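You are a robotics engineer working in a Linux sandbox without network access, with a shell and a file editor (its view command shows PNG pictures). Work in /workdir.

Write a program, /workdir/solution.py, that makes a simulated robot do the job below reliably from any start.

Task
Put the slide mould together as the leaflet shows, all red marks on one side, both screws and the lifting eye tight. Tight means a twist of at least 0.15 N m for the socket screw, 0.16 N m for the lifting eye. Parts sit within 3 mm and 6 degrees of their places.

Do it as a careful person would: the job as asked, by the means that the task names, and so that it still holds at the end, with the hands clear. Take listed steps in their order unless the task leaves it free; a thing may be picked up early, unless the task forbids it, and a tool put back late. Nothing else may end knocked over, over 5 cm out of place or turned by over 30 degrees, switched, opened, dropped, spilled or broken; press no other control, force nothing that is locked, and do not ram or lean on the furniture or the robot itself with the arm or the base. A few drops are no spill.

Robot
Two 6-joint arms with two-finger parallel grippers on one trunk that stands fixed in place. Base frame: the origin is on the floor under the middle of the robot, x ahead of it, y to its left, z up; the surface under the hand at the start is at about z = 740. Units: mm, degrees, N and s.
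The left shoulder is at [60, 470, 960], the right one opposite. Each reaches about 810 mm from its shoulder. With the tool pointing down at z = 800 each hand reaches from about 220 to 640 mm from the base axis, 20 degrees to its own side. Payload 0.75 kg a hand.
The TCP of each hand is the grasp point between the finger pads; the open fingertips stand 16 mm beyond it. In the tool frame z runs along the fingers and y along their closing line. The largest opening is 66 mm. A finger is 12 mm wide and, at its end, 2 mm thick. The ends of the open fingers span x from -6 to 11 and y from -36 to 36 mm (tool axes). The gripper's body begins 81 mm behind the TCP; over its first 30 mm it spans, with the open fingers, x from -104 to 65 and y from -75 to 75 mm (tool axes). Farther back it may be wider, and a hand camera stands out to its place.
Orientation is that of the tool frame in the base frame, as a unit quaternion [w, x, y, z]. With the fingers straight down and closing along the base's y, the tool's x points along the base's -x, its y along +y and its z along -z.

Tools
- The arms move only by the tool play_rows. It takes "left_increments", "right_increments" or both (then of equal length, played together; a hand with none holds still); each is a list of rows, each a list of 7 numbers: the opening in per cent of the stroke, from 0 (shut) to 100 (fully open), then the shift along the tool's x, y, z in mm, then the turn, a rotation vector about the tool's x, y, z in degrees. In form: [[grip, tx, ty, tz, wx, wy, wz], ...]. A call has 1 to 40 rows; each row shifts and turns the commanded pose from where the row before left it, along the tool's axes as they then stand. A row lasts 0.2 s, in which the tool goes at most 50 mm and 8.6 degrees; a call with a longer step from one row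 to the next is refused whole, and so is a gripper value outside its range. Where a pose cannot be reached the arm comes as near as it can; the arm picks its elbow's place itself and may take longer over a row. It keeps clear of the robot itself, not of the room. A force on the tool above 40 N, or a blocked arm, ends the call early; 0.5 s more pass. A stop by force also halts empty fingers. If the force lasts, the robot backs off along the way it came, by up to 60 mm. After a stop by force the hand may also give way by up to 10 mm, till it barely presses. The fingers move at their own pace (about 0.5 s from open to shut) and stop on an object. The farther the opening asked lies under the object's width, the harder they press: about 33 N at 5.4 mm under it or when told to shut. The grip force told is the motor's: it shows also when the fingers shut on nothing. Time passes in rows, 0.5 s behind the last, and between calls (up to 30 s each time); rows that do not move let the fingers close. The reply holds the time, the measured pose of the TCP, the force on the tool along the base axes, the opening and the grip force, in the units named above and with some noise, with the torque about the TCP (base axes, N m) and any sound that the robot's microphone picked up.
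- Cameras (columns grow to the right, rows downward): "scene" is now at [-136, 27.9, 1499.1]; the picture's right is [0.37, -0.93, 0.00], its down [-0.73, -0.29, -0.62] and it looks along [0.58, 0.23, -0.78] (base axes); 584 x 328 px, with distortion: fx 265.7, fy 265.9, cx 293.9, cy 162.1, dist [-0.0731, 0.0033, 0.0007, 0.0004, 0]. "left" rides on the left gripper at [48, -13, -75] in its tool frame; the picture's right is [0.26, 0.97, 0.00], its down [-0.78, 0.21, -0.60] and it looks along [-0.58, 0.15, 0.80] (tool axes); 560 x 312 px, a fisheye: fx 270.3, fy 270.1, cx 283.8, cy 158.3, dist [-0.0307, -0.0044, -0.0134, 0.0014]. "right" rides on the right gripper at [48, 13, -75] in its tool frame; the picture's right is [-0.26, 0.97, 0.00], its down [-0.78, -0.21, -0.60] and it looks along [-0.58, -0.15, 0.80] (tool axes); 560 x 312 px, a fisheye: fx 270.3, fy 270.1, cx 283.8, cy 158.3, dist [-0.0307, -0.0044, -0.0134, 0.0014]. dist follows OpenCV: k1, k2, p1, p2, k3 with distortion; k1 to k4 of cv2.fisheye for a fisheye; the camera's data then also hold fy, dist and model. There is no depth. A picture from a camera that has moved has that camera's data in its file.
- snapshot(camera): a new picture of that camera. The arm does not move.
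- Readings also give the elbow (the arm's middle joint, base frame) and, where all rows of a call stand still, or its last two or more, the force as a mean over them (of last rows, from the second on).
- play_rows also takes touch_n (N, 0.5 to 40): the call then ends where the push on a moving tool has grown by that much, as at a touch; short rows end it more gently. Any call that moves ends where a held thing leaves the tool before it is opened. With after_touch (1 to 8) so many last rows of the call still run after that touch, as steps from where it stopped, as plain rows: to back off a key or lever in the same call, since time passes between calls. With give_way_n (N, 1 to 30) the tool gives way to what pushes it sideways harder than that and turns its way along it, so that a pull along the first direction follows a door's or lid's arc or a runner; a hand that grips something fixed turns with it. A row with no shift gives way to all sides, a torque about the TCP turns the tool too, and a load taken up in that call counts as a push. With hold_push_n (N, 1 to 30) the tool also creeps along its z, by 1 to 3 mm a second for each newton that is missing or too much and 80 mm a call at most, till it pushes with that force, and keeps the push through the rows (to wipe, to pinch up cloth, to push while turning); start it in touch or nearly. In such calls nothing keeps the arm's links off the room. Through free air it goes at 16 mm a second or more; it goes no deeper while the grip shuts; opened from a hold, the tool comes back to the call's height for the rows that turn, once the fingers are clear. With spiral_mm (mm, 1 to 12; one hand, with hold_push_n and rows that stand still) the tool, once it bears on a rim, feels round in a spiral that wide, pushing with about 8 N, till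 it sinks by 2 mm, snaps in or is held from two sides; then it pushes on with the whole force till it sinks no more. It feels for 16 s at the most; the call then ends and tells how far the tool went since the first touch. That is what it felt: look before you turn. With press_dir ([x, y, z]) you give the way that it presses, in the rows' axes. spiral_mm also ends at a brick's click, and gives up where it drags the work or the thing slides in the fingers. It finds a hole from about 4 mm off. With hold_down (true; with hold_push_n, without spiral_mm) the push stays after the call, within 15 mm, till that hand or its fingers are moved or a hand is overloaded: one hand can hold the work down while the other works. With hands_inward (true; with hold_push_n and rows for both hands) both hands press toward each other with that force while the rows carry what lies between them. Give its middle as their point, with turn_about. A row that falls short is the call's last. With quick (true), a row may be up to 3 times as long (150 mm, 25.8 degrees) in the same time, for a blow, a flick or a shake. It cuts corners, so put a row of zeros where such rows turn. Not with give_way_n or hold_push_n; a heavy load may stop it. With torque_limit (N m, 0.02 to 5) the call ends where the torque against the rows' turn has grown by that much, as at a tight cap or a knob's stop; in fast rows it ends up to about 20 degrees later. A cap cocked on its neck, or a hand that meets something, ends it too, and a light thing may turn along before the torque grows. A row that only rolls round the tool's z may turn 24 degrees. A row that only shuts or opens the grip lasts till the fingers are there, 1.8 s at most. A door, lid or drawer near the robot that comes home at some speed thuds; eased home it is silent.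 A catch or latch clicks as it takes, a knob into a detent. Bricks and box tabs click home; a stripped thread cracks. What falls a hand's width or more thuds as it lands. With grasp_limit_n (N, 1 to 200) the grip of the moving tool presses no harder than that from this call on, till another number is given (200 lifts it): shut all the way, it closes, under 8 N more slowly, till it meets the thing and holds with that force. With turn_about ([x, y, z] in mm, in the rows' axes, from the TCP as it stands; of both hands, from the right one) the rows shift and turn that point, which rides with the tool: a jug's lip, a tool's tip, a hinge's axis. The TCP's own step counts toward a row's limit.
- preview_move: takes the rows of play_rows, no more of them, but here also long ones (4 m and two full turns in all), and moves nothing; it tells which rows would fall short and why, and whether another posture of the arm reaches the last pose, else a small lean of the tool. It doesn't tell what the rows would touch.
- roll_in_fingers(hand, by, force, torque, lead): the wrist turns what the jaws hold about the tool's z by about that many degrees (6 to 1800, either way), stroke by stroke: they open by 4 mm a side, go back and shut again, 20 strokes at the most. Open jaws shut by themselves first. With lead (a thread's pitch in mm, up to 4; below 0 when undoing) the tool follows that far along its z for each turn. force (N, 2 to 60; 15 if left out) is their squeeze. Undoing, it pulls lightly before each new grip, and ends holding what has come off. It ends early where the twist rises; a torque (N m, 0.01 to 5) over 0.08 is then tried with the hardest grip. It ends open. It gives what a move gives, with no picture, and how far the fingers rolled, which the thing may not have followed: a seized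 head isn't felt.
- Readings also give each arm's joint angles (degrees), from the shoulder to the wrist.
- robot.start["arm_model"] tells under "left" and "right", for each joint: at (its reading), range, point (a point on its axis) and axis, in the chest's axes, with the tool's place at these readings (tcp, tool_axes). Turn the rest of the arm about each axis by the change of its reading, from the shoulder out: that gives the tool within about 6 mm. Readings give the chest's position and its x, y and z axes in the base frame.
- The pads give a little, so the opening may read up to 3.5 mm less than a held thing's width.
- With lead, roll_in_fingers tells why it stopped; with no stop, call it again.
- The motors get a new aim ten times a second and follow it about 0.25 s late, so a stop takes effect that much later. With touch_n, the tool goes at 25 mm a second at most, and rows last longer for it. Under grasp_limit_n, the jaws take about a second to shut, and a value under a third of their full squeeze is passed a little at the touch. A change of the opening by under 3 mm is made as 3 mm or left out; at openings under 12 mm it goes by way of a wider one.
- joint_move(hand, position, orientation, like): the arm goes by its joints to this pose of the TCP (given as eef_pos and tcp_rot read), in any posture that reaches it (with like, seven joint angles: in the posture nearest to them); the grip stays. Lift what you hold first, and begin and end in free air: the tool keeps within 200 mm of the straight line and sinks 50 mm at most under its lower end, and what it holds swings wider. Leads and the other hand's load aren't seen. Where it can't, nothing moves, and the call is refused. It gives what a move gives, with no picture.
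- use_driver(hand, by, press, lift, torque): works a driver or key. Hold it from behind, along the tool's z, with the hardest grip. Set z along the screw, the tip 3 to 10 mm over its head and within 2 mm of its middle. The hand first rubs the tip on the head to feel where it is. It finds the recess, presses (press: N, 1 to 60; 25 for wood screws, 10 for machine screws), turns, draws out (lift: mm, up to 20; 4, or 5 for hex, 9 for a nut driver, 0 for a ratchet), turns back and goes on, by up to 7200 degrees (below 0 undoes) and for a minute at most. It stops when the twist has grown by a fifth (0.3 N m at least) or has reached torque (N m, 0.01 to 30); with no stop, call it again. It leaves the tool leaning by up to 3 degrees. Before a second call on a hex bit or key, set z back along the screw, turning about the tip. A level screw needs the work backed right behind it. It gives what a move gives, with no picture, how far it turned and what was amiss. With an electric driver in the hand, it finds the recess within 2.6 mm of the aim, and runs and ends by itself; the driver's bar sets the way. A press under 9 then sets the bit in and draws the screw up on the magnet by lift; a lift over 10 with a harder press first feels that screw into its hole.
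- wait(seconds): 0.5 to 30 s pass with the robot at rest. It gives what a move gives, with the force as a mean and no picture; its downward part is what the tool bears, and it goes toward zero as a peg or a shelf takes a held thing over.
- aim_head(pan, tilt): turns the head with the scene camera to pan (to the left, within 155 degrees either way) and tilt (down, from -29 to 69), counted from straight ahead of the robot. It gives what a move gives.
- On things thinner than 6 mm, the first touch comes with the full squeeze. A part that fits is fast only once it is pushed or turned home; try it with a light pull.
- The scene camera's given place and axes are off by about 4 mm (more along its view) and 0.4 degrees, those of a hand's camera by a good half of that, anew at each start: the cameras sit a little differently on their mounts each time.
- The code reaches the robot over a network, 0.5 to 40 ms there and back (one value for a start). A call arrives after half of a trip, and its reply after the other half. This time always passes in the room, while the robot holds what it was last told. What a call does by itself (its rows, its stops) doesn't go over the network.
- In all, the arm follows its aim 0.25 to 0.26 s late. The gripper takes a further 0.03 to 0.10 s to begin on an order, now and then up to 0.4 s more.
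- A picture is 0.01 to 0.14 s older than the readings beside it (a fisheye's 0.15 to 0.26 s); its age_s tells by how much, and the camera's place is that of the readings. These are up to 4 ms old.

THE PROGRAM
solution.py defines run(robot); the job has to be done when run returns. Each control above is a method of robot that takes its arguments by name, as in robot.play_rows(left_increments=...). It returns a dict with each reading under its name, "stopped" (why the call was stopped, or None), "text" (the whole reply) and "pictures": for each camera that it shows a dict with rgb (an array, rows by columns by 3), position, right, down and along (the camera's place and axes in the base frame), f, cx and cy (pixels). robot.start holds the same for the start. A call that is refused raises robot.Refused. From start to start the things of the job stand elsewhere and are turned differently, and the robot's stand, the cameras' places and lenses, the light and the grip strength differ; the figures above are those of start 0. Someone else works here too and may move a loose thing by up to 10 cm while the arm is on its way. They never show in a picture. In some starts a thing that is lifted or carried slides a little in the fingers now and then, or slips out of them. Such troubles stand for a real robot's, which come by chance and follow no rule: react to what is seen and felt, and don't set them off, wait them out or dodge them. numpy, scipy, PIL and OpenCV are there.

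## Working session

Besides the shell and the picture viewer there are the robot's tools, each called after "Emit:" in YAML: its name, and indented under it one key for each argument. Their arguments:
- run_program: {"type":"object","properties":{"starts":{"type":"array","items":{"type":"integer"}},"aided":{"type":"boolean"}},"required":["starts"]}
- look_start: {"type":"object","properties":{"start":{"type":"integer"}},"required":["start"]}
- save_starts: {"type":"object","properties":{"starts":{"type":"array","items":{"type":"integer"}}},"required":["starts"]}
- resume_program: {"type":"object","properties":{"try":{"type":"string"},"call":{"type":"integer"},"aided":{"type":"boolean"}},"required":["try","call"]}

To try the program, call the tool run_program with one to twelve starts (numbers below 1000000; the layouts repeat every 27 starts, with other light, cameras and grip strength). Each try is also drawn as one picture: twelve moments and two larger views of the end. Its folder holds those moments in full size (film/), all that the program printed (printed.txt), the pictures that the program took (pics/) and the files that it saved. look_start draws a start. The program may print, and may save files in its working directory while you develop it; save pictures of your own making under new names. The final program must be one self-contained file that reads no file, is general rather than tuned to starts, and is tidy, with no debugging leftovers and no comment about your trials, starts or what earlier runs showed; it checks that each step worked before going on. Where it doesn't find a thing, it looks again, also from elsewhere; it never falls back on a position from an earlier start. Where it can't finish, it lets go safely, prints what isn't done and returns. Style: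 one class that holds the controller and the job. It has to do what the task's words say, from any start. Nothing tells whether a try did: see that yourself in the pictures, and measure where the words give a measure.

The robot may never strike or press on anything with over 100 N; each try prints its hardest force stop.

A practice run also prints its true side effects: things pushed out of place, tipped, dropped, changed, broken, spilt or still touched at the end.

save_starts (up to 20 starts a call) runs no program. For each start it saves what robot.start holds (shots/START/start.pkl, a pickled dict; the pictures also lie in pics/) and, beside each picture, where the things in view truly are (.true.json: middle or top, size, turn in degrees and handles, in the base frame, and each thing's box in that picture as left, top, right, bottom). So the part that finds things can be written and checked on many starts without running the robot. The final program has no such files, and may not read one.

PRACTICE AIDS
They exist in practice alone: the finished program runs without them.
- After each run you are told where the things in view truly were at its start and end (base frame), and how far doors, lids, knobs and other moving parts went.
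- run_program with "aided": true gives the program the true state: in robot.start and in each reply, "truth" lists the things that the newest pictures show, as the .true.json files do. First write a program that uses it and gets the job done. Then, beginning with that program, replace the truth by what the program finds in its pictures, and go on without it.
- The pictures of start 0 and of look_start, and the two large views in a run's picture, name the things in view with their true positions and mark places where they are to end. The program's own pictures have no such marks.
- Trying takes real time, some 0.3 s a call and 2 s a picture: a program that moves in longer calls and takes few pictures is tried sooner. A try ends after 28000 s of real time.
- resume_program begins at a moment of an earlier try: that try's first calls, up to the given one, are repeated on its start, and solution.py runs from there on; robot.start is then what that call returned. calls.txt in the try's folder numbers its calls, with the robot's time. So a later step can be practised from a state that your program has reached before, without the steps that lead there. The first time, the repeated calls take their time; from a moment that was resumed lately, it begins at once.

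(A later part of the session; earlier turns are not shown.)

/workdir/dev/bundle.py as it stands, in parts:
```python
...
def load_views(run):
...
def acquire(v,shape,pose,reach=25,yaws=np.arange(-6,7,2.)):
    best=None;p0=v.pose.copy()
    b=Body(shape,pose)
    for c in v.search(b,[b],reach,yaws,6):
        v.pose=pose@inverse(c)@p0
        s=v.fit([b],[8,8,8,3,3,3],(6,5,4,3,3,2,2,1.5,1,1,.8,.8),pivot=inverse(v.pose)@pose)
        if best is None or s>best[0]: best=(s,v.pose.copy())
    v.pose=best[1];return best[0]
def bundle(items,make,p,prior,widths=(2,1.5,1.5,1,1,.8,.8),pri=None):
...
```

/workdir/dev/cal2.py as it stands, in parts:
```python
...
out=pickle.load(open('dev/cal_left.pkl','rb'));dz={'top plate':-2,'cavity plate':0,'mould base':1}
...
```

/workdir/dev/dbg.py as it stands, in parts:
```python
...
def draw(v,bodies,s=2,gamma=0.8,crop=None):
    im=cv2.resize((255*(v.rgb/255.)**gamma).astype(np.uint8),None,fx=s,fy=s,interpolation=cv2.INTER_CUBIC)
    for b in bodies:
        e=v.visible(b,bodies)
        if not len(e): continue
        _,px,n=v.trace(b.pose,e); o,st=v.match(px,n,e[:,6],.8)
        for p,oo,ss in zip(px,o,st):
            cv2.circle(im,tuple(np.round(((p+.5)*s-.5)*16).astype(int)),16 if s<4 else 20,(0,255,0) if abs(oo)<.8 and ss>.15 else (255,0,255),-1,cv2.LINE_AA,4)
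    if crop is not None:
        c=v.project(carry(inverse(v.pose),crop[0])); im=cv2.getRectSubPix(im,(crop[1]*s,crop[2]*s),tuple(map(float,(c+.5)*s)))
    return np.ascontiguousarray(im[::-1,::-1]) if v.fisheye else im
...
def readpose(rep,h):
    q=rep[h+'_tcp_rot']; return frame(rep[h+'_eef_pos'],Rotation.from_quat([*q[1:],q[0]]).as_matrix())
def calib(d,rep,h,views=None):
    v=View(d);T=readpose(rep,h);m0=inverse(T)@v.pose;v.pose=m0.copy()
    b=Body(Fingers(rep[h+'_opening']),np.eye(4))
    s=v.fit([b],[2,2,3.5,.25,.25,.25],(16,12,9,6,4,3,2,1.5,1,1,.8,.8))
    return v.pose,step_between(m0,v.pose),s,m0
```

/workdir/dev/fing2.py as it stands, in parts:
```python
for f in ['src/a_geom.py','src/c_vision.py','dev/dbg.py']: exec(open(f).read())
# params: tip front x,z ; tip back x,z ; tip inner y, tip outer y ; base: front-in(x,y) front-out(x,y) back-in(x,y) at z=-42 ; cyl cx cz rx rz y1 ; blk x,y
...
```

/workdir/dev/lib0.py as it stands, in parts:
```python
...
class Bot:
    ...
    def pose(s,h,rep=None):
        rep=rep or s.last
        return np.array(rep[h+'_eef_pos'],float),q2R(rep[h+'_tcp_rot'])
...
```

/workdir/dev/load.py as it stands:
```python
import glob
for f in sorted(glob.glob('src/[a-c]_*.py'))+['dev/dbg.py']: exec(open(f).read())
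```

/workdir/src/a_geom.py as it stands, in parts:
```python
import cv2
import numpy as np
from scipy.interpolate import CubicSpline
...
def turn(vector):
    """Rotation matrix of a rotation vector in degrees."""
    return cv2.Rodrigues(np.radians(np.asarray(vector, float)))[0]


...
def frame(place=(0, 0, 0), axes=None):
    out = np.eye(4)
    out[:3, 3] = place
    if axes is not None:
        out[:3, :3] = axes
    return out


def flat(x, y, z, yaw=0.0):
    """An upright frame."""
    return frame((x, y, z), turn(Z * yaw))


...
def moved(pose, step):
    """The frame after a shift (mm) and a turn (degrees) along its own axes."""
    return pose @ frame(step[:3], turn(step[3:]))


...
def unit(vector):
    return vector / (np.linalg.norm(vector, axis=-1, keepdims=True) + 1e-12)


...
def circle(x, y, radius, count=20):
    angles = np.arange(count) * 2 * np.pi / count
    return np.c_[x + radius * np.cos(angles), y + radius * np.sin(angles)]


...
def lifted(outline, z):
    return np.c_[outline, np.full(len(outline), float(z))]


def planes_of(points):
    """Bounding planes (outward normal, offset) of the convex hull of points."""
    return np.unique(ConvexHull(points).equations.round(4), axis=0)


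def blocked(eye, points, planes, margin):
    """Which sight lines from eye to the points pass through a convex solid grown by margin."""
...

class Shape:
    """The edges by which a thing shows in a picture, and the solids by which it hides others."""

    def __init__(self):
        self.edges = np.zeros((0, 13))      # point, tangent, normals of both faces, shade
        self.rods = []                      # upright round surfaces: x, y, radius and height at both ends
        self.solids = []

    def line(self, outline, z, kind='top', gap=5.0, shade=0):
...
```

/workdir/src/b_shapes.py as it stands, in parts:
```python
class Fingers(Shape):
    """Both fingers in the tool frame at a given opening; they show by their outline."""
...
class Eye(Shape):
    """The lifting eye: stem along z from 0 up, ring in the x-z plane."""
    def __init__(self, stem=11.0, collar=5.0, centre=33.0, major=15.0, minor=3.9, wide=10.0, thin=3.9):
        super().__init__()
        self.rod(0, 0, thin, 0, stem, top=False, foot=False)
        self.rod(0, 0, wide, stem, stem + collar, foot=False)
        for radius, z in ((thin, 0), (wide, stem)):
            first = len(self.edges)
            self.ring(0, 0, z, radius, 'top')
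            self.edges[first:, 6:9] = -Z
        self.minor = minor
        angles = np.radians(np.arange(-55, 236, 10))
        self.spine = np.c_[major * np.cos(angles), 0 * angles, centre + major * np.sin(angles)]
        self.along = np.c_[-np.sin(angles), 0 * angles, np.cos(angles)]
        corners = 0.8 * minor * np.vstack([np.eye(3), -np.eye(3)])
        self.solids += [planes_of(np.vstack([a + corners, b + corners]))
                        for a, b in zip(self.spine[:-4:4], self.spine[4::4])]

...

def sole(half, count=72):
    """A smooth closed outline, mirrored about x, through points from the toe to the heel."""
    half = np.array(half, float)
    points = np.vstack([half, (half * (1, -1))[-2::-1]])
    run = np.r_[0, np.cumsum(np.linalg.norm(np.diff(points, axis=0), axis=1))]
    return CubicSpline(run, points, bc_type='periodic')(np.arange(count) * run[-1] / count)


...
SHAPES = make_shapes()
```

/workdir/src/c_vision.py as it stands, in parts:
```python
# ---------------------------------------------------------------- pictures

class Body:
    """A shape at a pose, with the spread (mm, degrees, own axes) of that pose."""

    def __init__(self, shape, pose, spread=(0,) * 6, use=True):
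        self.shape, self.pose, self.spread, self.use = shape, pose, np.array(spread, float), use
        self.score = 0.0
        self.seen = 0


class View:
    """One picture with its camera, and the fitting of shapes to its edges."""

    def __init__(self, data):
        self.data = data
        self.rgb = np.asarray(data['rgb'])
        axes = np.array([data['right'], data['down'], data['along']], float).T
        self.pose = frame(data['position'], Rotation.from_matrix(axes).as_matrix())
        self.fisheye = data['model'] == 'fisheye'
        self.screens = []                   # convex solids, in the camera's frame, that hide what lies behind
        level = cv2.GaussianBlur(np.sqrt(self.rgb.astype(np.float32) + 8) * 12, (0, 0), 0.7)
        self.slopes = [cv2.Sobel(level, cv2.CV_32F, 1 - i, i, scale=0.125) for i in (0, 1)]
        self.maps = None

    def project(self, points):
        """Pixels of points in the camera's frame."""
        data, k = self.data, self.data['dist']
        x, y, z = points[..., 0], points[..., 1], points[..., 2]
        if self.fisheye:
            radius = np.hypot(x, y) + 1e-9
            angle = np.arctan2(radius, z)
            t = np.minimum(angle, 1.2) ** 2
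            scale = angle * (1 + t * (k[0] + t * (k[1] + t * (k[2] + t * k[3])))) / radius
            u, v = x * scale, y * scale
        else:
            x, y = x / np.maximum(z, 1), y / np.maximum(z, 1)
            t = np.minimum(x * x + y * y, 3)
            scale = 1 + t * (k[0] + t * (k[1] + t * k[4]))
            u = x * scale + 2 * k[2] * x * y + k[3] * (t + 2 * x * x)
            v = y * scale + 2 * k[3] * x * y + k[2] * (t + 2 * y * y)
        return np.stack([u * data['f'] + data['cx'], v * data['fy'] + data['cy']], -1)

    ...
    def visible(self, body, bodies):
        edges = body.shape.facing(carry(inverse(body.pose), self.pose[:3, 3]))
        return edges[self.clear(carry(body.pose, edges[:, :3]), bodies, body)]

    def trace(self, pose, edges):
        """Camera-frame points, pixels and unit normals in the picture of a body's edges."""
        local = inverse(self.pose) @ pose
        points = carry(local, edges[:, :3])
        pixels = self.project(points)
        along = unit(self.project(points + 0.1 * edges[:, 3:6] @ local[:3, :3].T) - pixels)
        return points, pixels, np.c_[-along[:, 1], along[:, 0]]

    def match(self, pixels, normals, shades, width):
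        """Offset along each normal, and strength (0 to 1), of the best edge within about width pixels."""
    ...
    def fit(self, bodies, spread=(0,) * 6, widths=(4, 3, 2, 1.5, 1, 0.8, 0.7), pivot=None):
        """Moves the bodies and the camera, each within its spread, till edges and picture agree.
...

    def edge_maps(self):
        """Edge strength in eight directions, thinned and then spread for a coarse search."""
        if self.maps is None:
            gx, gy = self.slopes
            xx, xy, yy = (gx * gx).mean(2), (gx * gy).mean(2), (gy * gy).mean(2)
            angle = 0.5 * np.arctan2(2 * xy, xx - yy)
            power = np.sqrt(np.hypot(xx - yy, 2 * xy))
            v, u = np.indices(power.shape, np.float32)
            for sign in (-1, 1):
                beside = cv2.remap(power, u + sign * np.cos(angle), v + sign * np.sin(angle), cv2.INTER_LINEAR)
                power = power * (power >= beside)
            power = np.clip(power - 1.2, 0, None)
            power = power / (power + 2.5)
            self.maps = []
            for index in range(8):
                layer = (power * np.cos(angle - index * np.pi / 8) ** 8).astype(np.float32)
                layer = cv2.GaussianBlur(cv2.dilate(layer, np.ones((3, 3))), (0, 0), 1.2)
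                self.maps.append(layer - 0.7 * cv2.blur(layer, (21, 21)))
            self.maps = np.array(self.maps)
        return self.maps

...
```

View /workdir/start0/pics/000_scene.png

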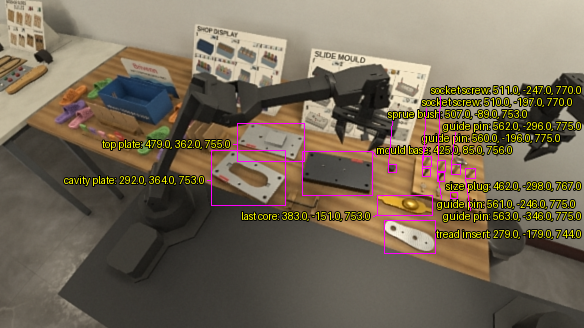

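```bash
cd /workdir; cat dev/e1.py dev/bundle.py dev/cal2.py; ls runs/008_start0 runs/008_start0/pics | head -60; ls shots/0 shots/0/pics; cat shots/0/pics/000_scene.true.json | head -c 2500
```

```text
def run(robot):
    b=Bot(robot)
    for h in SH: b.cmd[h]=(b.cmd[h][0],DOWN)
    import builtins,io,contextlib
    def look(h,*a,**k):
        if jmove(b,h,*lookpose(h,*a,**k)): b.snap(h)
    def prev(h,p,R):
        p0,R0=b.cmd[h]; top=p+[0,0,0]; rows=[]
        mid=np.array([330,p[1],p[2]])
        rows=[[100,*map(float,R0.T@(mid-p0)),*map(float,Rot.from_matrix(R0.T@R).as_rotvec(degrees=True))]]+[[100,*map(float,R.T@[-5,0,0]),0,0,0]]*39
        return robot.preview_move(**{h+'_increments':rows})['text']
    out=open('out.txt','w')
    try:
      with contextlib.redirect_stdout(out):
        jmove(b,'left',np.array([250,600,1050.]),DOWN);jmove(b,'right',np.array([250,-600,1050.]),DOWN)
        b.snap('scene'); rep=b.call('aim_head',pan=5,tilt=55); b.snap('scene')
        for h,y in (('left',350),('right',-250)):
            jmove(b,h,np.array([450,y,1150.]),Ry(-40)@DOWN)
            for g in (100,75,50,25,0,100):
                b.move(h,b.cmd[h][0],grip=g,still=4); b.snap(h)
            jmove(b,h,np.array([350,y,1000.]),DOWN)
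        h='right'
        for y in (-100,-250):
          for z in (758,790,850):
            for name,R in [('cam in',DOWN),('cam left',Rz(-90)@DOWN),('cam right',Rz(90)@DOWN),('cam out',Rz(170)@DOWN),('cam right t25',Rz(90)@Ry(-25)@DOWN),('in t-25',Ry(25)@DOWN),('in t25',Ry(-25)@DOWN),('rad t25',Rz(60)@Ry(-25)@DOWN)]:
                print('PREV',y,z,name,prev(h,np.array([0,y,z],float),R).replace('\n',' ')[:260])
        for c,n in (((507,-89,753),'bush'),((646,-331,748),'eye')):
            for tilt,roll,dist in [(0,0,170),(10,-90,165),(10,-45,170),(25,-165,165),(25,165,165),(10,90,165),(10,45,170)]:
                look(h,c,dist if n=='eye' else dist-10,tilt,roll)
            jmove(b,h,np.array([500,-200,950.]),DOWN)
        for tilt,roll,dist in [(-25,0,225),(0,-90,225),(20,-165,225),(0,90,225),(10,0,185)]: look(h,(507,-273,777),dist,tilt,roll)
        for P,R in (([350,-50,880.],Rz(55)@Ry(-10)@DOWN),([430,20,880.],Rz(55)@Ry(-25)@DOWN)):
          P=np.array(P);jmove(b,h,P+[0,0,30],R)
          for step in (15,5,2):
            for k in range(4):
                print('REP',step,end=' ');b.move(h,P+[0,0,30]);b.move(h,P+[k*.4,0,0],step=step,still=2)
    finally: b.save();out.close()
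exec(open('dev/load.py').read())
def load_views(run):
    P=pics(run);M={}
    for i in (2,8):
        m,_,_,m0=calib(P[i],P[i]['rep'],P[i]['cam']);M[P[i]['cam']]=(m,inverse(m0)@m)
    out=[]
    for d in P:
        if d['cam']=='scene': out.append(None); continue
        v=View(d);m,c=M[d['cam']];v.pose=v.pose@c;v.read=v.pose.copy();v.mount=m;v.screens=Fingers(d['rep'][d['cam']+'_opening']).screens(m);out.append(v)
    return out
def acquire(v,shape,pose,reach=25,yaws=np.arange(-6,7,2.)):
    best=None;p0=v.pose.copy()
    b=Body(shape,pose)
    for c in v.search(b,[b],reach,yaws,6):
        v.pose=pose@inverse(c)@p0
        s=v.fit([b],[8,8,8,3,3,3],(6,5,4,3,3,2,2,1.5,1,1,.8,.8),pivot=inverse(v.pose)@pose)
        if best is None or s>best[0]: best=(s,v.pose.copy())
    v.pose=best[1];return best[0]
def bundle(items,make,p,prior,widths=(2,1.5,1.5,1,1,.8,.8),pri=None):
    # items: (view, pose of object)
    names=list(p);x=np.array([p[k] for k in names],float);x0=x.copy();sig=np.array([prior.get(k,3.) for k in names]);n=len(x)
    for w in widths:
        S=make(dict(zip(names,x)));D=[make(dict(zip(names,x+1e-3*e))) for e in np.eye(n)]
        H=np.diag(1/sig**2);g=-H@(x-x0)
        for v,pose in items:
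            b=Body(S,pose);v.fit([b],[8,8,8,3,3,3],(w,w),pivot=inverse(v.pose)@pose)
            eye=carry(inverse(pose),v.pose[:3,3]);e=S.facing(eye);ok=v.clear(carry(pose,e[:,:3]),[b],b)
            dP=[d.facing(eye) for d in D];dP=np.array([(q[ok,:3]-e[ok,:3])/1e-3 if q.shape==e.shape else 0*e[ok,:3] for q in dP]);e=e[ok]
            pts,px,nr=v.trace(pose,e);o,st=v.match(px,nr,e[:,6],w);W=st/(1+(o/(.7*w))**2)**2/.5**2
            G=np.stack([((v.project(pts+.05*a)-px)*nr).sum(1)/.05 for a in np.eye(3)],1)@v.pose[:3,:3].T@pose[:3,:3]
            Jp=np.einsum('ni,kni->nk',G,dP);Jc=np.c_[G,np.cross(e[:,:3],G)]
            A=Jc.T@(Jc*W[:,None])+1e-4*np.eye(6);B=Jc.T@(Jp*W[:,None]);K=np.linalg.solve(A,B)
            H+=Jp.T@(Jp*W[:,None])-B.T@K;g+=Jp.T@(W*o)-K.T@(Jc.T@(W*o));v.score=b.score
        x=x+np.linalg.solve(H,g)
    sd=np.sqrt(np.diag(np.linalg.inv(H)))
    print(' '.join(f'{k}={a:.2f}'+(f'(±{s:.1f})' if s>.15 else '') for k,a,s in zip(names,x,sd)));print('scores',np.array([v.score for v,_ in items]))
    return dict(zip(names,x))
exec(open('dev/load.py').read())
exec(open('dev/lib0.py').read().split('class Bot')[0]);exec('SH='+open('dev/lib0.py').read().split('SH=')[1].split('CAMP=')[0])
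out=pickle.load(open('dev/cal_left.pkl','rb'));dz={'top plate':-2,'cavity plate':0,'mould base':1}
for k,run in enumerate(('runs/007_start0','runs/007_start4')):
    D=[]
    for oi,(n,L) in enumerate(out.items()):
        for rep,rd,tr,m,pose,sc in L[8*k:8*k+8]:
            Tr=rd@inverse(m);Tt=shifted(tr,Z*dz[n])@inverse(m);q=ik('left',Tr[:3,3],Tr[:3,:3]);D.append((q,Tr,Tt,oi,shifted(pose,Z*dz[n]),rep))
    def res(x,use):
        x=x*use;r=[]
        for q,Tr,Tt,oi,pose,rep in D:
            p,R=fk('left',q);reach=np.hypot(*(p-SH['left'])[:2])
            dq=x[:6].copy();dq[1]+=x[6]*(reach-400)/200;dq[2]+=x[7]*np.sin(np.radians(q[1]+q[2]));dq[4]+=x[8]*np.sin(np.radians(q[1]+q[2]+q[4]))
            p,R=fk('left',q+dq);T=moved(frame(p+x[15:18],turn(x[18:21])@R),x[9:15]);po=moved(pose,np.r_[x[21+3*oi:23+3*oi],0,0,0,x[23+3*oi]])
            obj=po@inverse(pose)@Tt;r.append(np.r_[T[:3,3]-obj[:3,3],turn_of(T[:3,:3]@obj[:3,:3].T)*2])
        return np.r_[np.ravel(r),x[21:]*.7,x[:21]*.03]
    for name,ids in [('offs',range(6)),('+sag',range(9)),('+tool',range(15)),('all',range(21))]:
        use=np.zeros(30);use[list(ids)]=1;use[21:]=1;r=least_squares(res,np.zeros(30),args=(use,));e=r.fun[:6*len(D)].reshape(-1,6)
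        print(name,r.x[:len(ids)],'rms',e.std(0)/[1,1,1,2,2,2])
        if name=='+tool' and k==0: print(np.c_[e/[1,1,1,2,2,2],[d[5]['left_ft_force'] for d in D]][8:])
runs/008_start0:
calls.txt
film
film.png
log.pkl
out.txt
pics
printed.txt
solution.py

runs/008_start0/pics:
000_left.json
000_left.png
000_right.json
000_right.png
000_scene.json
000_scene.png
004_scene.json
004_scene.png
006_scene.json
006_scene.png
010_left.json
010_left.png
012_left.json
012_left.png
014_left.json
014_left.png
017_left.json
017_left.png
019_left.json
019_left.png
021_left.json
021_left.png
027_right.json
027_right.png
029_right.json
029_right.png
031_right.json
031_right.png
034_right.json
034_right.png
036_right.json
036_right.png
038_right.json
038_right.png
090_right.json
090_right.png
093_right.json
093_right.png
095_right.json
095_right.png
098_right.json
098_right.png
103_right.json
103_right.png
105_right.json
105_right.png
108_right.json
108_right.png
112_right.json
shots/0:
pics
start.pkl

shots/0/pics:
000_left.json
000_left.png
000_left.true.json
000_right.json
000_right.png
000_right.true.json
000_scene.json
000_scene.png
000_scene.true.json
{"time_s": 0.0, "things": [{"name": "mould base", "centre": [425.0, 85.0, 756.0], "size": [230.0, 120.0, 33.0], "yaw": 98.0, "tilt": 0, "foot_top_z": [740.0, 773.0], "box": [302, 151, 372, 195]}, {"name": "tread insert", "centre": [279.0, -179.0, 744.0], "size": [150.0, 59.0, 9.0], "yaw": -97.0, "tilt": 0, "foot_top_z": [740.0, 749.0], "box": [384, 220, 435, 253]}, {"name": "size plug", "centre": [462.0, -298.0, 767.0], "size": [18.0, 18.0, 10.0], "yaw": -89.0, "tilt": 0, "foot_top_z": [762.0, 772.0], "box": [450, 192, 457, 198]}, {"name": "date plug", "centre": [463.0, -348.0, 767.0], "size": [14.0, 14.0, 10.0], "yaw": -89.0, "tilt": 0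, "foot_top_z": [762.0, 772.0]}, {"name": "guide pin", "centre": [560.0, -196.0, 775.0], "size": [12.0, 12.0, 63.0], "yaw": -89.0, "tilt": 0, "foot_top_z": [744.0, 807.0], "box": [422, 156, 431, 166]}, {"name": "guide pin", "centre": [561.0, -246.0, 775.0], "size": [12.0, 12.0, 63.0], "yaw": -89.0, "tilt": 0, "foot_top_z": [744.0, 807.0], "box": [437, 160, 445, 171]}, {"name": "guide pin", "centre": [562.0, -296.0, 775.0], "size": [12.0, 12.0, 63.0], "yaw": -89.0, "tilt": 0, "foot_top_z": [744.0, 807.0], "box": [451, 164, 460, 174]}, {"name": "guide pin", "centre": [563.0, -346.0, 775.0], "size": [12.0, 12.0, 63.0], "yaw": -89.0, "tilt": 0, "foot_top_z": [744.0, 807.0], "box": [465, 168, 475, 178]}, {"name": "cavity plate", "centre": [292.0, 364.0, 753.0], "size": [230.0, 120.0, 26.0], "yaw": -100.0, "tilt": 0, "foot_top_z": [740.0, 766.0], "box": [211, 150, 285, 205]}, {"name": "last core", "centre": [383.0, -151.0, 753.0], "size": [176.0, 47.0, 27.0], "yaw": -86.0, "tilt": 0, "foot_top_z": [740.0, 767.0], "box": [377, 195, 432, 215]}, {"name": "top plate", "centre": [479.0, 362.0, 755.0], "size": [230.0, 120.0, 30.0], "yaw": -88.0, "tilt": 0, "foot_top_z": [740.0, 770.0], "box": [237, 123, 304, 161]}, {"name": "sprue bush", "centre": [507.0, -89.0, 753.0], "size": [24.0, 24.0, 26.0], "yaw": 46.0, "tilt": 0, "foot_top_z": [740.0, 765.0], "box": [388, 164, 396, 172]}, {"name": "washer", "centre": [458.0, -198.0, 771.0], "size": [16.0, 16.0, 2.0], "yaw": -89.0, "tilt": 0, "foot_top_z": [770.0, 772.0]}, {"name": "washer", "centre": [459.0, -248.0, 771.0], "size": [16.0, 16.0, 2.0], "yaw": -89.0, "tilt": 0, "foot_top_z": [770.0, 772.0]}, {"name": "socket screw", "centre": [510.0, -197.0, 770.0], "size": [13.0, 13.0, 53.0], "yaw": -89.0, "tilt": 0, "foot_top_z": [744.0, 797.0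], "box": [422, 168, 430, 176]}, {"name": "socket scre
```

```bash
cd /workdir; cat > dev/lay.py <<'E'
import json,glob,numpy as np
def layout(n):
    T={}
    for f in glob.glob(f'shots/{n}/pics/*.true.json'):
        for t in json.load(open(f))['things']: T.setdefault(t['name'],{})[tuple(t['centre'])]=t
    return {k:list(v.values()) for k,v in T.items()}
if __name__=='__main__':
    print(sorted({k for n in range(27) for k in layout(n)}))
    for n in range(27):
        L=layout(n);s=f'{n:2d}'
        for k,a in (('mould base','B'),('tread insert','I'),('last core','C'),('cavity plate','cav'),('top plate','top'),('size plug','sp'),('sprue bush','bu'),('lifting eye','ey'),('hex key','key')):
            t=[v for kk,v in L.items() if k in kk]
            s+=f' {a}'+('(%d,%d,%d)'%(*t[0][0]['centre'][:2],t[0][0]['yaw']) if t else '?')
        print(s)
E
python3 dev/lay.py
```

```text
['cavity plate', 'date plug', 'guide pin', 'hex key', 'key rest', 'last core', 'lifting eye', 'mould base', 'parts rack', 'size plug', 'socket screw', 'sprue bush', 'top plate', 'tread insert', 'washer']
 0 B(425,85,98) I(279,-179,-97) C(383,-151,-86) cav(292,364,-100) top(479,362,-88) sp(462,-298,-89) bu(507,-89,46) ey? key?
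 1 B(462,276,43) I(253,11,-90) C(362,-22,88) cav(308,571,-108) top(483,540,-93) sp(498,-110,-80) bu(397,-155,-164) ey? key?
 2 B(402,156,-91) I(268,-20,-95) C(383,-82,-86) cav(294,503,-97) top(479,450,72) sp(476,-123,-83) bu(692,-132,-102) ey? key?
 3 B(475,147,3) I(259,-51,-94) C(380,-52,-99) cav(312,491,-91) top(497,374,104) sp(483,-168,-83) bu(547,52,-107) ey(634,-155,153) key(267,128,-122)
 4 B(470,154,-94) I(267,-26,-97) C(363,-101,-91) cav(333,421,-83) top(514,430,-96) sp(467,-160,-90) bu(623,-127,22) ey? key?
 5 B(470,224,-136) I(268,2,-73) C(368,-83,-94) cav(283,496,-89) top(476,494,110) sp(482,-151,-100) bu(427,57,-146) ey(500,44,156) key?
 6 B(467,122,-123) I(255,-208,-78) C(359,-220,-93) cav(343,428,-92) top(495,414,-93) sp(470,-230,-90) bu(337,-40,74) ey(630,-203,-156) key?
 7 B(429,144,4) I(277,-233,-49) C(408,-256,89) cav(279,371,-79) top(450,371,-92) sp(498,-288,-89) bu(396,-47,-73) ey(468,-74,31) key?
 8 B(412,239,95) I(255,-50,-77) C(377,-126,103) cav(324,535,-68) top(502,504,-92) sp(471,-132,-93) bu(712,-183,-171) ey(669,-73,5) key?
 9 B(464,122,-45) I(280,-199,-88) C(381,-163,-91) cav(298,400,-91) top(463,393,-101) sp(470,-230,-90) bu(403,-338,70) ey? key?
10 B(438,100,-105) I(217,-84,-87) C(329,-160,-96) cav(256,383,-92) top(420,381,-78) sp(429,-266,-83) bu(249,-276,-81) ey? key?
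11 B(419,237,-103) I(283,-74,-101) C(372,-3,-90) cav(285,517,-93) top(481,516,-60) sp(467,-148,-91) bu(537,125,3) ey(547,48,86) key?
12 B(476,188,-63) I(257,-65,-80) C(419,-110,-72) cav(282,505,-90) top(469,474,-75) sp(532,-156,-89) bu(312,85,77) ey(375,-148,120) key?
13 B(396,37,-88) I(270,-185,-74) C(383,-214,88) cav(295,438,-83) top(494,374,103) sp(470,-230,-90) bu(638,-189,-177) ey? key?
14 B(480,82,-107) I(249,-178,-90) C(376,-225,-85) cav(289,392,-90) top(470,383,-66) sp(467,-265,-84) bu(592,-85,179) ey? key?
15 B(466,221,-145) I(273,7,-72) C(380,-128,-91) cav(326,523,-89) top(482,506,-99) sp(470,-130,-90) bu(442,-247,58) ey(667,-103,84) key?
16 B(466,167,-15) I(257,-57,-89) C(382,-125,-102) cav(304,480,-106) top(496,450,-76) sp(470,-180,-90) bu(526,24,-91) ey(637,-222,-124) key?
17 B(460,121,-12) I(266,-108,-92) C(392,-102,-94) cav(285,543,-98) top(502,448,77) sp(470,-130,-90) bu(629,26,153) ey? key?
18 B(453,153,-67) I(256,-159,-89) C(377,-176,-110) cav(310,436,-87) top(457,432,-93) sp(494,-168,-89) bu(321,86,-7) ey(335,-108,44) key(266,209,-117)
19 B(561,98,-96) I(428,61,-102) C(379,-209,-61) cav(366,401,-97) top(562,440,-86) sp(509,-215,-89) bu(583,-338,100) ey(495,-316,-119) key(313,41,-67)
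20 B(413,145,11) I(200,-80,-89) C(320,-118,-97) cav(285,413,-96) top(473,384,-84) sp(420,-190,-90) bu(480,-3,-87) ey(506,-290,-116) key?
21 B(411,82,-36) I(233,-208,-93) C(313,-223,87) cav(274,394,-82) top(449,366,-81) sp(409,-303,-98) bu(628,-343,-94) ey? key?
22 B(406,219,78) I(226,-44,-82) C(308,-162,88) cav(283,496,-96) top(447,490,-88) sp(440,-150,-81) bu(574,81,-180) ey? key?
23 B(468,168,-162) I(286,-159,-83) C(341,7,173) cav(292,402,-101) top(498,425,-93) sp(438,-226,-92) bu(626,-182,-36) ey? key?
24 B(503,187,-96) I(260,-42,-89) C(368,-70,94) cav(319,495,-91) top(514,476,-81) sp(462,-139,-87) bu(354,-219,111) ey? key?
25 B(462,142,150) I(267,-137,-102) C(356,-169,-89) cav(297,437,-95) top(460,405,95) sp(479,-225,-84) bu(556,-329,-55) ey? key?
26 B(448,107,-180) I(269,-147,-98) C(364,-138,-85) cav(291,379,-91) top(464,418,74) sp(457,-160,-93) bu(632,-72,61) ey(480,-7,-36) key(282,170,-91)
```

```bash
cd /workdir; mkdir -p old; cp -r src old/src_v1; cp -r dev old/dev_v1
python3 - <<'E'
import re
s=open('src/a_geom.py').read()
head,rest=s.split('class Shape:')
head=head.replace('import cv2\n','from types import SimpleNamespace as Record\n\nimport cv2\n')
body='''def new_shape(outline=None):
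    """The edges by which a thing shows in a picture, and the convex solids by which it hides others.

    An edge is a point, a tangent, the normals of both faces and a shade. A rod is an upright round
    surface: x, y, and radius and height at both ends. outline gives further edges for a place of the eye."""
    return Record(edges=np.zeros((0, 13)), rods=[], solids=[], outline=outline)


def add_line(shape, outline, z, kind='top', gap=5.0, shade=0):
    """Adds a closed counter-clockwise outline. shade: +1 if darker inside, -1 if lighter."""
    for a, b in zip(outline, np.roll(outline, -1, 0)):
        length = np.linalg.norm(b - a)
        count = max(1, int(round(length / gap)))
        along = np.r_[(b - a) / length, 0]
        side = np.cross(along, Z)
        faces = {'top': (Z, side), 'mark': (Z, Z), 'foot': (side, side), 'under': (-Z, side)}[kind]
        points = lifted(a + (b - a) * ((np.arange(count) + 0.5) / count)[:, None], z)
        rest = np.tile(np.r_[along, faces[0], faces[1], shade], (count, 1))
        shape.edges = np.vstack([shape.edges, np.c_[points, rest]])


def add_ring(shape, x, y, z, radius, kind='mark', shade=0):
    count = int(np.clip(3 * radius, 12, 30))
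    add_line(shape, circle(x, y, radius / np.cos(np.pi / count), count), z, kind, 99, shade)


def add_solid(shape, outline, z0, z1):
    shape.solids.append(planes_of(np.vstack([lifted(outline, z0), lifted(outline, z1)])))


def add_block(shape, outline, z0, z1, gap=5.0, solid=True):
    add_line(shape, outline, z1, 'top', gap)
    add_line(shape, outline, z0, 'foot', 2 * gap)
    if solid:
        add_solid(shape, outline, z0, z1)


def add_rod(shape, x, y, radius, z0, z1, top_radius=None, top=True, foot='foot'):
    top_radius = top_radius or radius
    shape.rods.append((x, y, radius, z0, top_radius, z1))
    shape.solids.append(planes_of(np.vstack([lifted(circle(x, y, radius, 12), z0),
                                             lifted(circle(x, y, top_radius, 12), z1)])))
    if top:
        add_ring(shape, x, y, z1, top_radius, 'top')
    if foot:
        add_ring(shape, x, y, z0, radius, foot)


def facing(shape, eye):
    """Points, tangents and shades of the edges that face an eye given in the shape's frame."""
    edges = shape.edges
    sight = unit(eye - edges[:, :3])
    front = np.maximum((sight * edges[:, 6:9]).sum(1), (sight * edges[:, 9:12]).sum(1)) > 0.12
    rows = [edges[front][:, [0, 1, 2, 3, 4, 5, 12]]]
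    for x, y, r0, z0, r1, z1 in shape.rods:
        reach = np.hypot(eye[0] - x, eye[1] - y)
        cosine = (r0 + (r1 - r0) * (eye[2] - z0) / (z1 - z0)) / max(reach, 1e-6)
        if abs(cosine) > 0.8:
            continue
        count = max(2, int((z1 - z0) / 2))
        share = ((np.arange(count) + 0.5) / count)[:, None]
        for sign in (-1, 1):
            angle = np.arctan2(eye[1] - y, eye[0] - x) + sign * np.arccos(cosine)
            a = np.array([x + r0 * np.cos(angle), y + r0 * np.sin(angle), z0])
            b = np.array([x + r1 * np.cos(angle), y + r1 * np.sin(angle), z1])
            rows.append(np.c_[a + (b - a) * share, np.tile(np.r_[unit(b - a), 0], (count, 1))])
    return np.vstack(rows + ([shape.outline(eye)] if shape.outline else []))


'''
open('src/a_geom.py','w').write(head+body)
s=open('src/b_shapes.py').read()
tail='def sole('+s.split('def sole(')[1]
tail=tail.replace('Shape()','new_shape()').replace('Eye()','eye_shape()').replace('foot=False','foot=None')
tail=re.sub(r"(\b[a-z]+|shapes\['[a-z ]+'\])\.(line|ring|block|solid|rod)\(",r"add_\2(\1, ",tail)
top='''def finger_shape(opening):
    """Both fingers in the tool frame at a given opening; they show by their outline."""
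    blade = [(8.17, 0, 15.6), (-1.85, 0, 15.85), (8.17, 1, 15.6), (-1.85, 1, 15.85),
             (19, 4.6, -42), (20, 25.5, -42), (-22.1, 5.5, -42), (-22.1, 20, -42)]
    knuckle = [(18.47 + 8.72 * np.cos(a), y, -50.1 + 9.27 * np.sin(a))
               for a in np.arange(24) * np.pi / 12 for y in (5, 25.3)]
    root = [(-22.1, 5.5, -42), (-22.1, 20, -42), (-33.7, 8.7, -75), (-33.7, 20, -75),
            (19, 25.5, -75), (19, 6, -75), (19, 25.5, -55), (19, 6, -55)]
    pieces = [(np.array(piece) + (0.5, opening / 2, 0.25)) * (1, side, 1)
              for side in (1, -1) for piece in (blade, knuckle, root)]

    def outline(eye):
        ahead = unit(-eye)
        across = unit(np.cross(ahead, Y))
        rows = []
        for index in (0, 1, 3, 4):
            piece = pieces[index]
            image = (piece - eye) / ((piece - eye) @ ahead)[:, None]
            hull = piece[ConvexHull(np.c_[image @ across, image @ np.cross(ahead, across)]).vertices]
            for a, b in zip(hull, np.roll(hull, -1, 0)):
                count = max(1, int(np.linalg.norm(b - a) / 1.5))
                points = a + (b - a) * ((np.arange(count) + 0.5) / count)[:, None]
                keep = points[:, 0] > (17 if index in (1, 4) else -99)
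                for other, planes in enumerate(shape.solids):
                    if other != index:
                        keep &= ~blocked(eye, eye + 4 * (points - eye), planes, 0.7)
                rows.append(np.c_[points, np.tile(np.r_[unit(b - a), -1], (count, 1))][keep])
        return np.vstack(rows)

    shape = new_shape(outline)
    shape.solids = [planes_of(piece) for piece in pieces]
    return shape


def eye_shape(stem=11.0, collar=5.0, centre=33.0, major=15.0, minor=3.9, wide=10.0, thin=3.9):
    """The lifting eye: stem along z from 0 up, ring in the x-z plane."""
    angles = np.radians(np.arange(-55, 236, 10))
    spine = np.c_[major * np.cos(angles), 0 * angles, centre + major * np.sin(angles)]
    along = np.c_[-np.sin(angles), 0 * angles, np.cos(angles)]

    def outline(eye):
        side = minor * unit(np.cross(along, eye - spine))
        return np.vstack([np.c_[spine + sign * side, along, np.zeros(len(side))] for sign in (-1, 1)])

    shape = new_shape(outline)
    add_rod(shape, 0, 0, thin, 0, stem, top=False, foot='under')
    add_rod(shape, 0, 0, wide, stem, stem + collar, foot='under')
    corners = 0.8 * minor * np.vstack([np.eye(3), -np.eye(3)])
    shape.solids += [planes_of(np.vstack([a + corners, b + corners])) for a, b in zip(spine[:-4:4], spine[4::4])]
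    return shape


'''
open('src/b_shapes.py','w').write(top+tail)
s=open('src/c_vision.py').read()
b=s.split('    def project(self')[1]
b='    def project(self'+b
b='\n'.join(l[4:] if l.startswith('    ') else l for l in b.split('\n'))
b=b.replace('\ndef ','\n\ndef ')
ren={'project':'project','inside':'in_picture','colours':'colours','clear':'unhidden','visible':'visible','trace':'trace','match':'match','fit':'fit','edge_maps':'edge_maps','search':'search'}
for k,v in ren.items():
    b=b.replace(f'self.{k}()',f'{v}(view)').replace(f'self.{k}(',f'{v}(view, ').replace(f'def {k}(self',f'def {v}(view')
b=b.replace('self.','view.').replace('body.shape.facing(','facing(body.shape, ').replace('Body(','new_body(')
top='''# ---------------------------------------------------------------- pictures

def new_body(shape, pose, spread=(0,) * 6, use=True):
    """A shape at a pose, with the spread (mm, degrees, own axes) of that pose."""
    return Record(shape=shape, pose=pose, spread=np.array(spread, float), use=use, score=0.0, seen=0)


def new_view(data):
    """A picture with its camera. screens are convex solids, in the camera's frame, that hide what lies behind."""
    rgb = np.asarray(data['rgb'])
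    axes = Rotation.from_matrix(np.array([data['right'], data['down'], data['along']], float).T).as_matrix()
    level = cv2.GaussianBlur(np.sqrt(rgb.astype(np.float32) + 8) * 12, (0, 0), 0.7)
    return Record(data=data, rgb=rgb, pose=frame(data['position'], axes), fisheye=data['model'] == 'fisheye',
                  slopes=[cv2.Sobel(level, cv2.CV_32F, 1 - i, i, scale=0.125) for i in (0, 1)],
                  screens=[], maps=None)


def screens_of(shape, camera, margin=0.9):
    """A shape's solids in the frame of a camera whose pose is given in the shape's frame."""
    return [np.c_[p[:, :3] @ camera[:3, :3], p[:, 3] + p[:, :3] @ camera[:3, 3] - margin] for p in shape.solids]


'''
open('src/c_vision.py','w').write(top+b.rstrip()+'\n\n\n')
s=open('dev/dbg.py').read()
s=s.replace('v.visible(','visible(v,').replace('v.trace(','trace(v,').replace('v.match(','match(v,').replace('v.project(','project(v,').replace('View(','new_view(').replace('Body(Fingers(','new_body(finger_shape(').replace('v.fit(','fit(v,')
open('dev/dbg.py','w').write(s)
s=open('dev/bundle.py').read()
for k,v in ren.items(): s=s.replace(f'v.{k}(',f'{v}(v,')
s=s.replace('View(','new_view(').replace('Body(','new_body(').replace("Fingers(d['rep'][d['cam']+'_opening']).screens(m)","screens_of(finger_shape(d['rep'][d['cam']+'_opening']),m)").replace('S.facing(','facing(S,').replace('d.facing(','facing(d,')
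open('dev/bundle.py','w').write(s)
E
cd dev; rm -f cal1.py cal2.py cal_left.pkl cam.py fing*.py fing.pkl geo*.py kin.py; cd ..
python3 - <<'E'
import time
exec(open('dev/bundle.py').read())
t=time.time();V=load_views('runs/007_start4');print(time.time()-t)
t=time.time();print(acquire(V[16],SHAPES['top plate'],flat(514,430,740,-96)),time.time()-t)
st,log=pickle.load(open('runs/008_start0/log.pkl','rb'))
r=[l for l in log if l[0]=='play_rows'][3][2]
print({k:v for k,v in r.items() if k not in('truth',)})
print(open('runs/008_start0/out.txt').read().split('PREV')[1][:400])
E
```

```text
0.7115950584411621
0.9016821640225383 0.4159250259399414
{'stopped': None, 'text': "time_s: 14.7\nleft_eef_pos: [448.1, 352.2, 1153.2]\nleft_tcp_rot: [0.334, -0.002, 0.943, -0.001]\nleft_ft_force: [-4.7, 1.6, -2.6]\nleft_mean force: [-4.24, 2.19, -3.3]\nleft_torque: [0.0, 0.18, 0.04]\nleft_opening: 66.0\nleft_gripper_force: 0.1\nleft_joint angles: [24.1, -13.0, 0.0, 94.8, -16.7, 62.7, 27.3]\nleft_elbow: [52.0, 474.0, 1265.9]\nright_eef_pos: [250.5, -600.4, 1048.3]\nright_tcp_rot: [-0.004, 0.001, 1.0, 0.007]\nright_ft_force: [2.7, -1.7, 0.3]\nright_mean force: [2.8, -1.58, 0.11]\nright_torque: [-0.06, -0.06, -0.03]\nright_opening: 66.0\nright_gripper_force: 0.1\nright_joint angles: [-34.7, -23.6, 0.0, 115.7, 0.4, 88.9, -34.7]\nright_elbow: [6.0, -433.1, 1258.9]\nleft joints allow a turn about the tool's z of: [200.0, -140.0]\nchest position: [-0.1, 0.1, 960.0]\nchest axes: [[1.0, 0.0, 0.0], [0.0, 1.0, 0.0], [0.0, 0.0, 1.0]]\nhead pan, tilt: [5.1, 54.9]", 'time_s': 14.7, 'left_eef_pos': [448.1, 352.2, 1153.2], 'left_tcp_rot': [0.334, -0.002, 0.943, -0.001], 'left_ft_force': [-4.7, 1.6, -2.6], 'left_mean force': [-4.24, 2.19, -3.3], 'left_torque': [0.0, 0.18, 0.04], 'left_opening': 66.0, 'left_gripper_force':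 0.1, 'left_joint angles': [24.1, -13.0, 0.0, 94.8, -16.7, 62.7, 27.3], 'left_elbow': [52.0, 474.0, 1265.9], 'right_eef_pos': [250.5, -600.4, 1048.3], 'right_tcp_rot': [-0.004, 0.001, 1.0, 0.007], 'right_ft_force': [2.7, -1.7, 0.3], 'right_mean force': [2.8, -1.58, 0.11], 'right_torque': [-0.06, -0.06, -0.03], 'right_opening': 66.0, 'right_gripper_force': 0.1, 'right_joint angles': [-34.7, -23.6, 0.0, 115.7, 0.4, 88.9, -34.7], 'right_elbow': [6.0, -433.1, 1258.9], "left joints allow a turn about the tool's z of": [200.0, -140.0], 'chest position': [-0.1, 0.1, 960.0], 'chest axes': [[1.0, 0.0, 0.0], [0.0, 1.0, 0.0], [0.0, 0.0, 1.0]], 'head pan, tilt': [5.1, 54.9], 'pictures': {}}
 -100 758 cam in right hand would fall short: row 22, 23, 24, 25, 26, 27, 28, 29, 30, 31, 32, 33, 34, 35, 36, 37, 38, 39, 40 (row 22: the arm would meet the robot's body; short by 6.0 mm and 0.0 degrees; no clear posture reaches the last pose from here)
```

```bash
cd /workdir; cat > src/d_arm.py <<'E'
# ---------------------------------------------------------------- arms

DOWN = np.diag([-1.0, 1.0, -1.0])
UPPER_ARM, FOREARM, HAND = np.array([59.5, 0, 300]), 300.0, 199.75
LOWEST = np.array([-175, -104, 2, -175, -105, -175.0])
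HIGHEST = np.array([175, 70, 178, 175, 126, 175.0])


def links(arm, joints):
    """Frames at the shoulder's two joints, the elbow, the wrist's three joints and the TCP."""
    frames = [frame(arm.shoulder)]
    for angle, axis, link in zip(joints, (Z * arm.sign, Y, Y, Z * arm.sign, Y, Z * arm.sign),
                                 (0 * Z, 0 * Z, UPPER_ARM, FOREARM * Z, 0 * Z, 0 * Z)):
        frames.append(frames[-1] @ frame(link, turn(axis * angle)))
    return frames[1:] + [frames[-1] @ frame(HAND * Z)]


def pose_at(arm, joints):
    return links(arm, joints)[-1]


def joints_for(arm, pose, spare=0.0):
    """The joint angles that give a pose of the TCP, or None if it is not in reach with so many mm to spare."""
    wrist = pose[:3, 3] - HAND * pose[:3, 2] - arm.shoulder
    upper, span = np.linalg.norm(UPPER_ARM), np.linalg.norm(wrist)
    if not 150 < span < upper + FOREARM - spare:
        return None
    bend = np.arccos((span ** 2 - upper ** 2 - FOREARM ** 2) / (2 * upper * FOREARM))
    kink = np.arctan2(UPPER_ARM[0], UPPER_ARM[2])
    lean = np.arccos(wrist[2] / span) - np.arctan2(FOREARM * np.sin(bend), upper + FOREARM * np.cos(bend)) - kink
    swing = np.arctan2(wrist[1], wrist[0])
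    rest = (turn(Z * np.degrees(swing)) @ turn(Y * np.degrees(lean + bend + kink))).T @ pose[:3, :3]
    joints = np.degrees([arm.sign * swing, lean, bend + kink, arm.sign * np.arctan2(rest[1, 2], rest[0, 2]),
                         np.arccos(np.clip(rest[2, 2], -1, 1)), arm.sign * np.arctan2(rest[2, 1], -rest[2, 0])])
    return joints if (joints > LOWEST).all() and (joints < HIGHEST).all() else None


def jacobian(arm, joints):
    """Shift (mm) and turn (rad) of the TCP, along the base's axes, for a radian of each joint."""
    frames = links(arm, joints)
    axes = [f[:3, :3] @ a for f, a in zip(frames, (Z * arm.sign, Y, Y, Z * arm.sign, Y, Z * arm.sign))]
    return np.array([np.r_[np.cross(a, frames[-1][:3, 3] - f[:3, 3]), a] for a, f in zip(axes, frames)]).T


E
echo "import glob
for f in sorted(glob.glob('src/[a-d]_*.py'))+['dev/dbg.py']: exec(open(f).read())
ARMS={h:Record(name=h,shoulder=np.array([60,470*s,960.]),sign=-s) for h,s in (('left',1),('right',-1))}" > dev/load.py
cat > dev/fric.py <<'E'
exec(open('dev/load.py').read())
D=[]
for run in ('runs/007_start0','runs/007_start4','runs/008_start0'):
    st,log=pickle.load(open(run+'/log.pkl','rb'))
    cmd={h:frame(st[h+'_eef_pos'],DOWN) for h in ARMS};ok={h:True for h in ARMS}
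    for n,k,r in log:
        if n!='play_rows': continue
        for h in ARMS:
            rows=k.get(h+'_increments')
            if not rows: continue
            if 'reach' in r['text'] or r['stopped']: ok[h]=False
            Q=[joints_for(ARMS[h],cmd[h])]
            for row in rows: cmd[h]=moved(cmd[h],np.array(row[1:]));Q.append(joints_for(ARMS[h],cmd[h]))
            if not ok[h] or any(q is None for q in Q): continue
            q=joints_for(ARMS[h],readpose(r,h));J=jacobian(ARMS[h],q)
            F=np.r_[np.array(r.get(h+'_mean force',r[h+'_ft_force']))/1000,r[h+'_torque']]
            D.append(np.r_[q,q-Q[-1],Q[-1]-Q[0],J.T@F,h=='left',int(run[-1])+int(run[7]),len(rows)])
D=np.array(D);print(D.shape)
pickle.dump(D,open('dev/fric.pkl','wb'))
reach=305*np.sin(np.radians(D[:,1]+11))+300*np.sin(np.radians(D[:,1]+D[:,2]))
for j in range(6):
    lag,mv,tau=D[:,6+j],D[:,12+j],D[:,18+j]
    A=np.c_[tau,np.ones(len(D)),reach/500];x=np.linalg.lstsq(A,lag,rcond=None)[0]
    print(j+1,'lag=tau,1,reach',x,'rms',(A@x-lag).std().round(2),end=' | ')
    for s in (1,-1):
        m=mv*s>4; print(s,m.sum(),np.percentile(lag[m],[5,25,50,75,95]),end=' ')
    print()
m=np.abs(D[:,13])>3.5
print(np.c_[reach,D[:,[13,7,19,14,8,16,10,24,25]]][m][np.lexsort((reach[m],np.sign(D[m,13])))][::3])
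E
python3 dev/fric.py
```

```text
(394, 27)
1 lag=tau,1,reach [ 0.2  -0.4   0.36] rms 0.21 | 1 47 [-0.55 -0.21 -0.1  -0.01  0.2 ] -1 39 [-0.68 -0.17  0.05  0.13  0.3 ] 
2 lag=tau,1,reach [ 0.44 -0.93  1.21] rms 0.78 | 1 42 [-1.94 -0.66 -0.46 -0.23  0.12] -1 51 [-1.13  0.62  1.24  1.77  2.13] 
3 lag=tau,1,reach [ 0.13 -1.6   1.53] rms 0.5 | 1 64 [-1.89 -1.06 -0.72 -0.52 -0.29] -1 47 [-1.25 -0.48 -0.01  0.26  0.65] 
4 lag=tau,1,reach [ 0.42  1.63 -1.98] rms 0.44 | 1 7 [-0.99 -0.24  0.01  0.15  0.65] -1 6 [0.12 0.39 0.95 1.09 1.47] 
5 lag=tau,1,reach [-0.07  2.83 -2.33] rms 0.57 | 1 72 [-0.12  0.09  0.4   1.23  2.07] -1 93 [0.5  0.67 0.85 1.84 2.73] 
6 lag=tau,1,reach [ 1.84 -0.96  0.83] rms 0.36 | 1 58 [-0.83 -0.52 -0.29 -0.02  0.38] -1 71 [-0.46 -0.25 -0.06  0.27  0.78] 
[[197.8   -4.55  -1.7   -0.2   11.5   -0.8   -6.94   3.28   1.     7.  ]
 [229.96 -54.2    0.11  -0.17  17.25  -1.49  46.95   2.32   1.     7.  ]
 [233.69 -30.91   0.87  -0.06  29.04  -0.38   1.87   0.35   0.     8.  ]
 [234.94 -56.96   1.08  -0.05  60.7   -1.29  -3.73   1.4    1.     8.  ]
 [247.97  -6.09  -1.08  -0.15   2.61  -0.71  13.38   2.3    1.     7.  ]
 [270.6   -5.96  -0.33   0.05   3.01  -0.79  12.86   2.08   1.    11.  ]
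 [356.09 -10.21   1.28   0.    17.68  -0.5  -32.46   0.69   0.     7.  ]
 [384.65 -18.42   1.38   0.11  41.84  -0.4  -33.42   0.75   0.     8.  ]
 [404.01  -7.39   1.15   0.05  17.93  -0.86 -10.54   1.7    1.     7.  ]
 [432.13  -6.8    1.89   0.16  14.82  -1.05  -8.01   0.85   0.     7.  ]
 [445.35 -12.46   1.64   0.1   22.8   -0.61 -35.34   0.76   0.     7.  ]
 [460.3   -5.91   0.9    0.    15.6   -0.58  -9.69   1.8    1.    11.  ]
 [473.13  -6.31   0.71  -0.33  16.37  -0.71 -10.06   1.94   1.     7.  ]
 [483.67 -14.26   1.88  -0.27  26.99  -1.68 -37.73   2.43   0.    11.  ]
 [500.07 -11.76   1.04  -0.3   26.67  -0.89 -14.91   1.65   1.     7.  ]
 [515.06  -6.86   2.12  -0.1   13.75  -0.63  -6.91   0.71   0.     8.  ]
 [521.37 -10.54   2.13   1.48 -11.13   0.23  31.64   0.08   0.     8.  ]
 [550.65  -7.01   2.13  -0.2   14.63  -2.07 -32.6    2.51   1.    11.  ]
 [262.71   4.57  -2.37   0.41  -2.01   0.12   1.69   2.26   1.     7.  ]
 [285.02  11.32  -0.19   0.56 -20.01  -0.72 -27.43   1.38   1.     7.  ]
 [310.99   5.79  -0.67  -0.65  13.94  -1.12  16.39   0.93   1.     7.  ]
 [338.53  21.54  -0.33   0.37 -30.83  -0.07 -21.06   1.03   0.     8.  ]
 [346.33   4.7   -0.56   0.05  -5.77   0.26   6.79   0.62   0.     7.  ]
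 [365.67   4.79   0.21  -0.6   14.11  -2.26  11.44   2.16   0.    11.  ]
 [436.37   4.88  -0.5   -0.02  -6.94   0.26   7.81   0.44   0.     7.  ]
 [455.11   3.54  -0.47   0.23  -5.03   0.26   5.66   0.44   0.     7.  ]
 [473.13   5.11  -0.87   0.52  -7.79  -0.05   8.44   1.57   0.    11.  ]
 [492.62   3.7   -0.66   0.33  -5.64  -0.35   6.12   1.91   0.    11.  ]
 [509.53   4.74  -0.07   0.73  -6.91  -0.48   6.33   0.65   0.     7.  ]
 [525.72   5.6   -1.05   0.83  -6.83  -0.01   7.13   1.24   1.     7.  ]
 [531.58   3.63  -0.28   0.14  -7.44   0.08 -11.17   0.63   0.     8.  ]
 [540.43  46.29  -0.42   0.5  -36.01   0.29 -10.28   0.39   0.     8.  ]
 [551.77  47.48  -0.21   0.99 -40.45  -1.07  17.96   2.     0.    11.  ]
 [569.55   8.01  -0.23   1.17 -15.99   0.2   23.01   0.29   0.     8.  ]]
```

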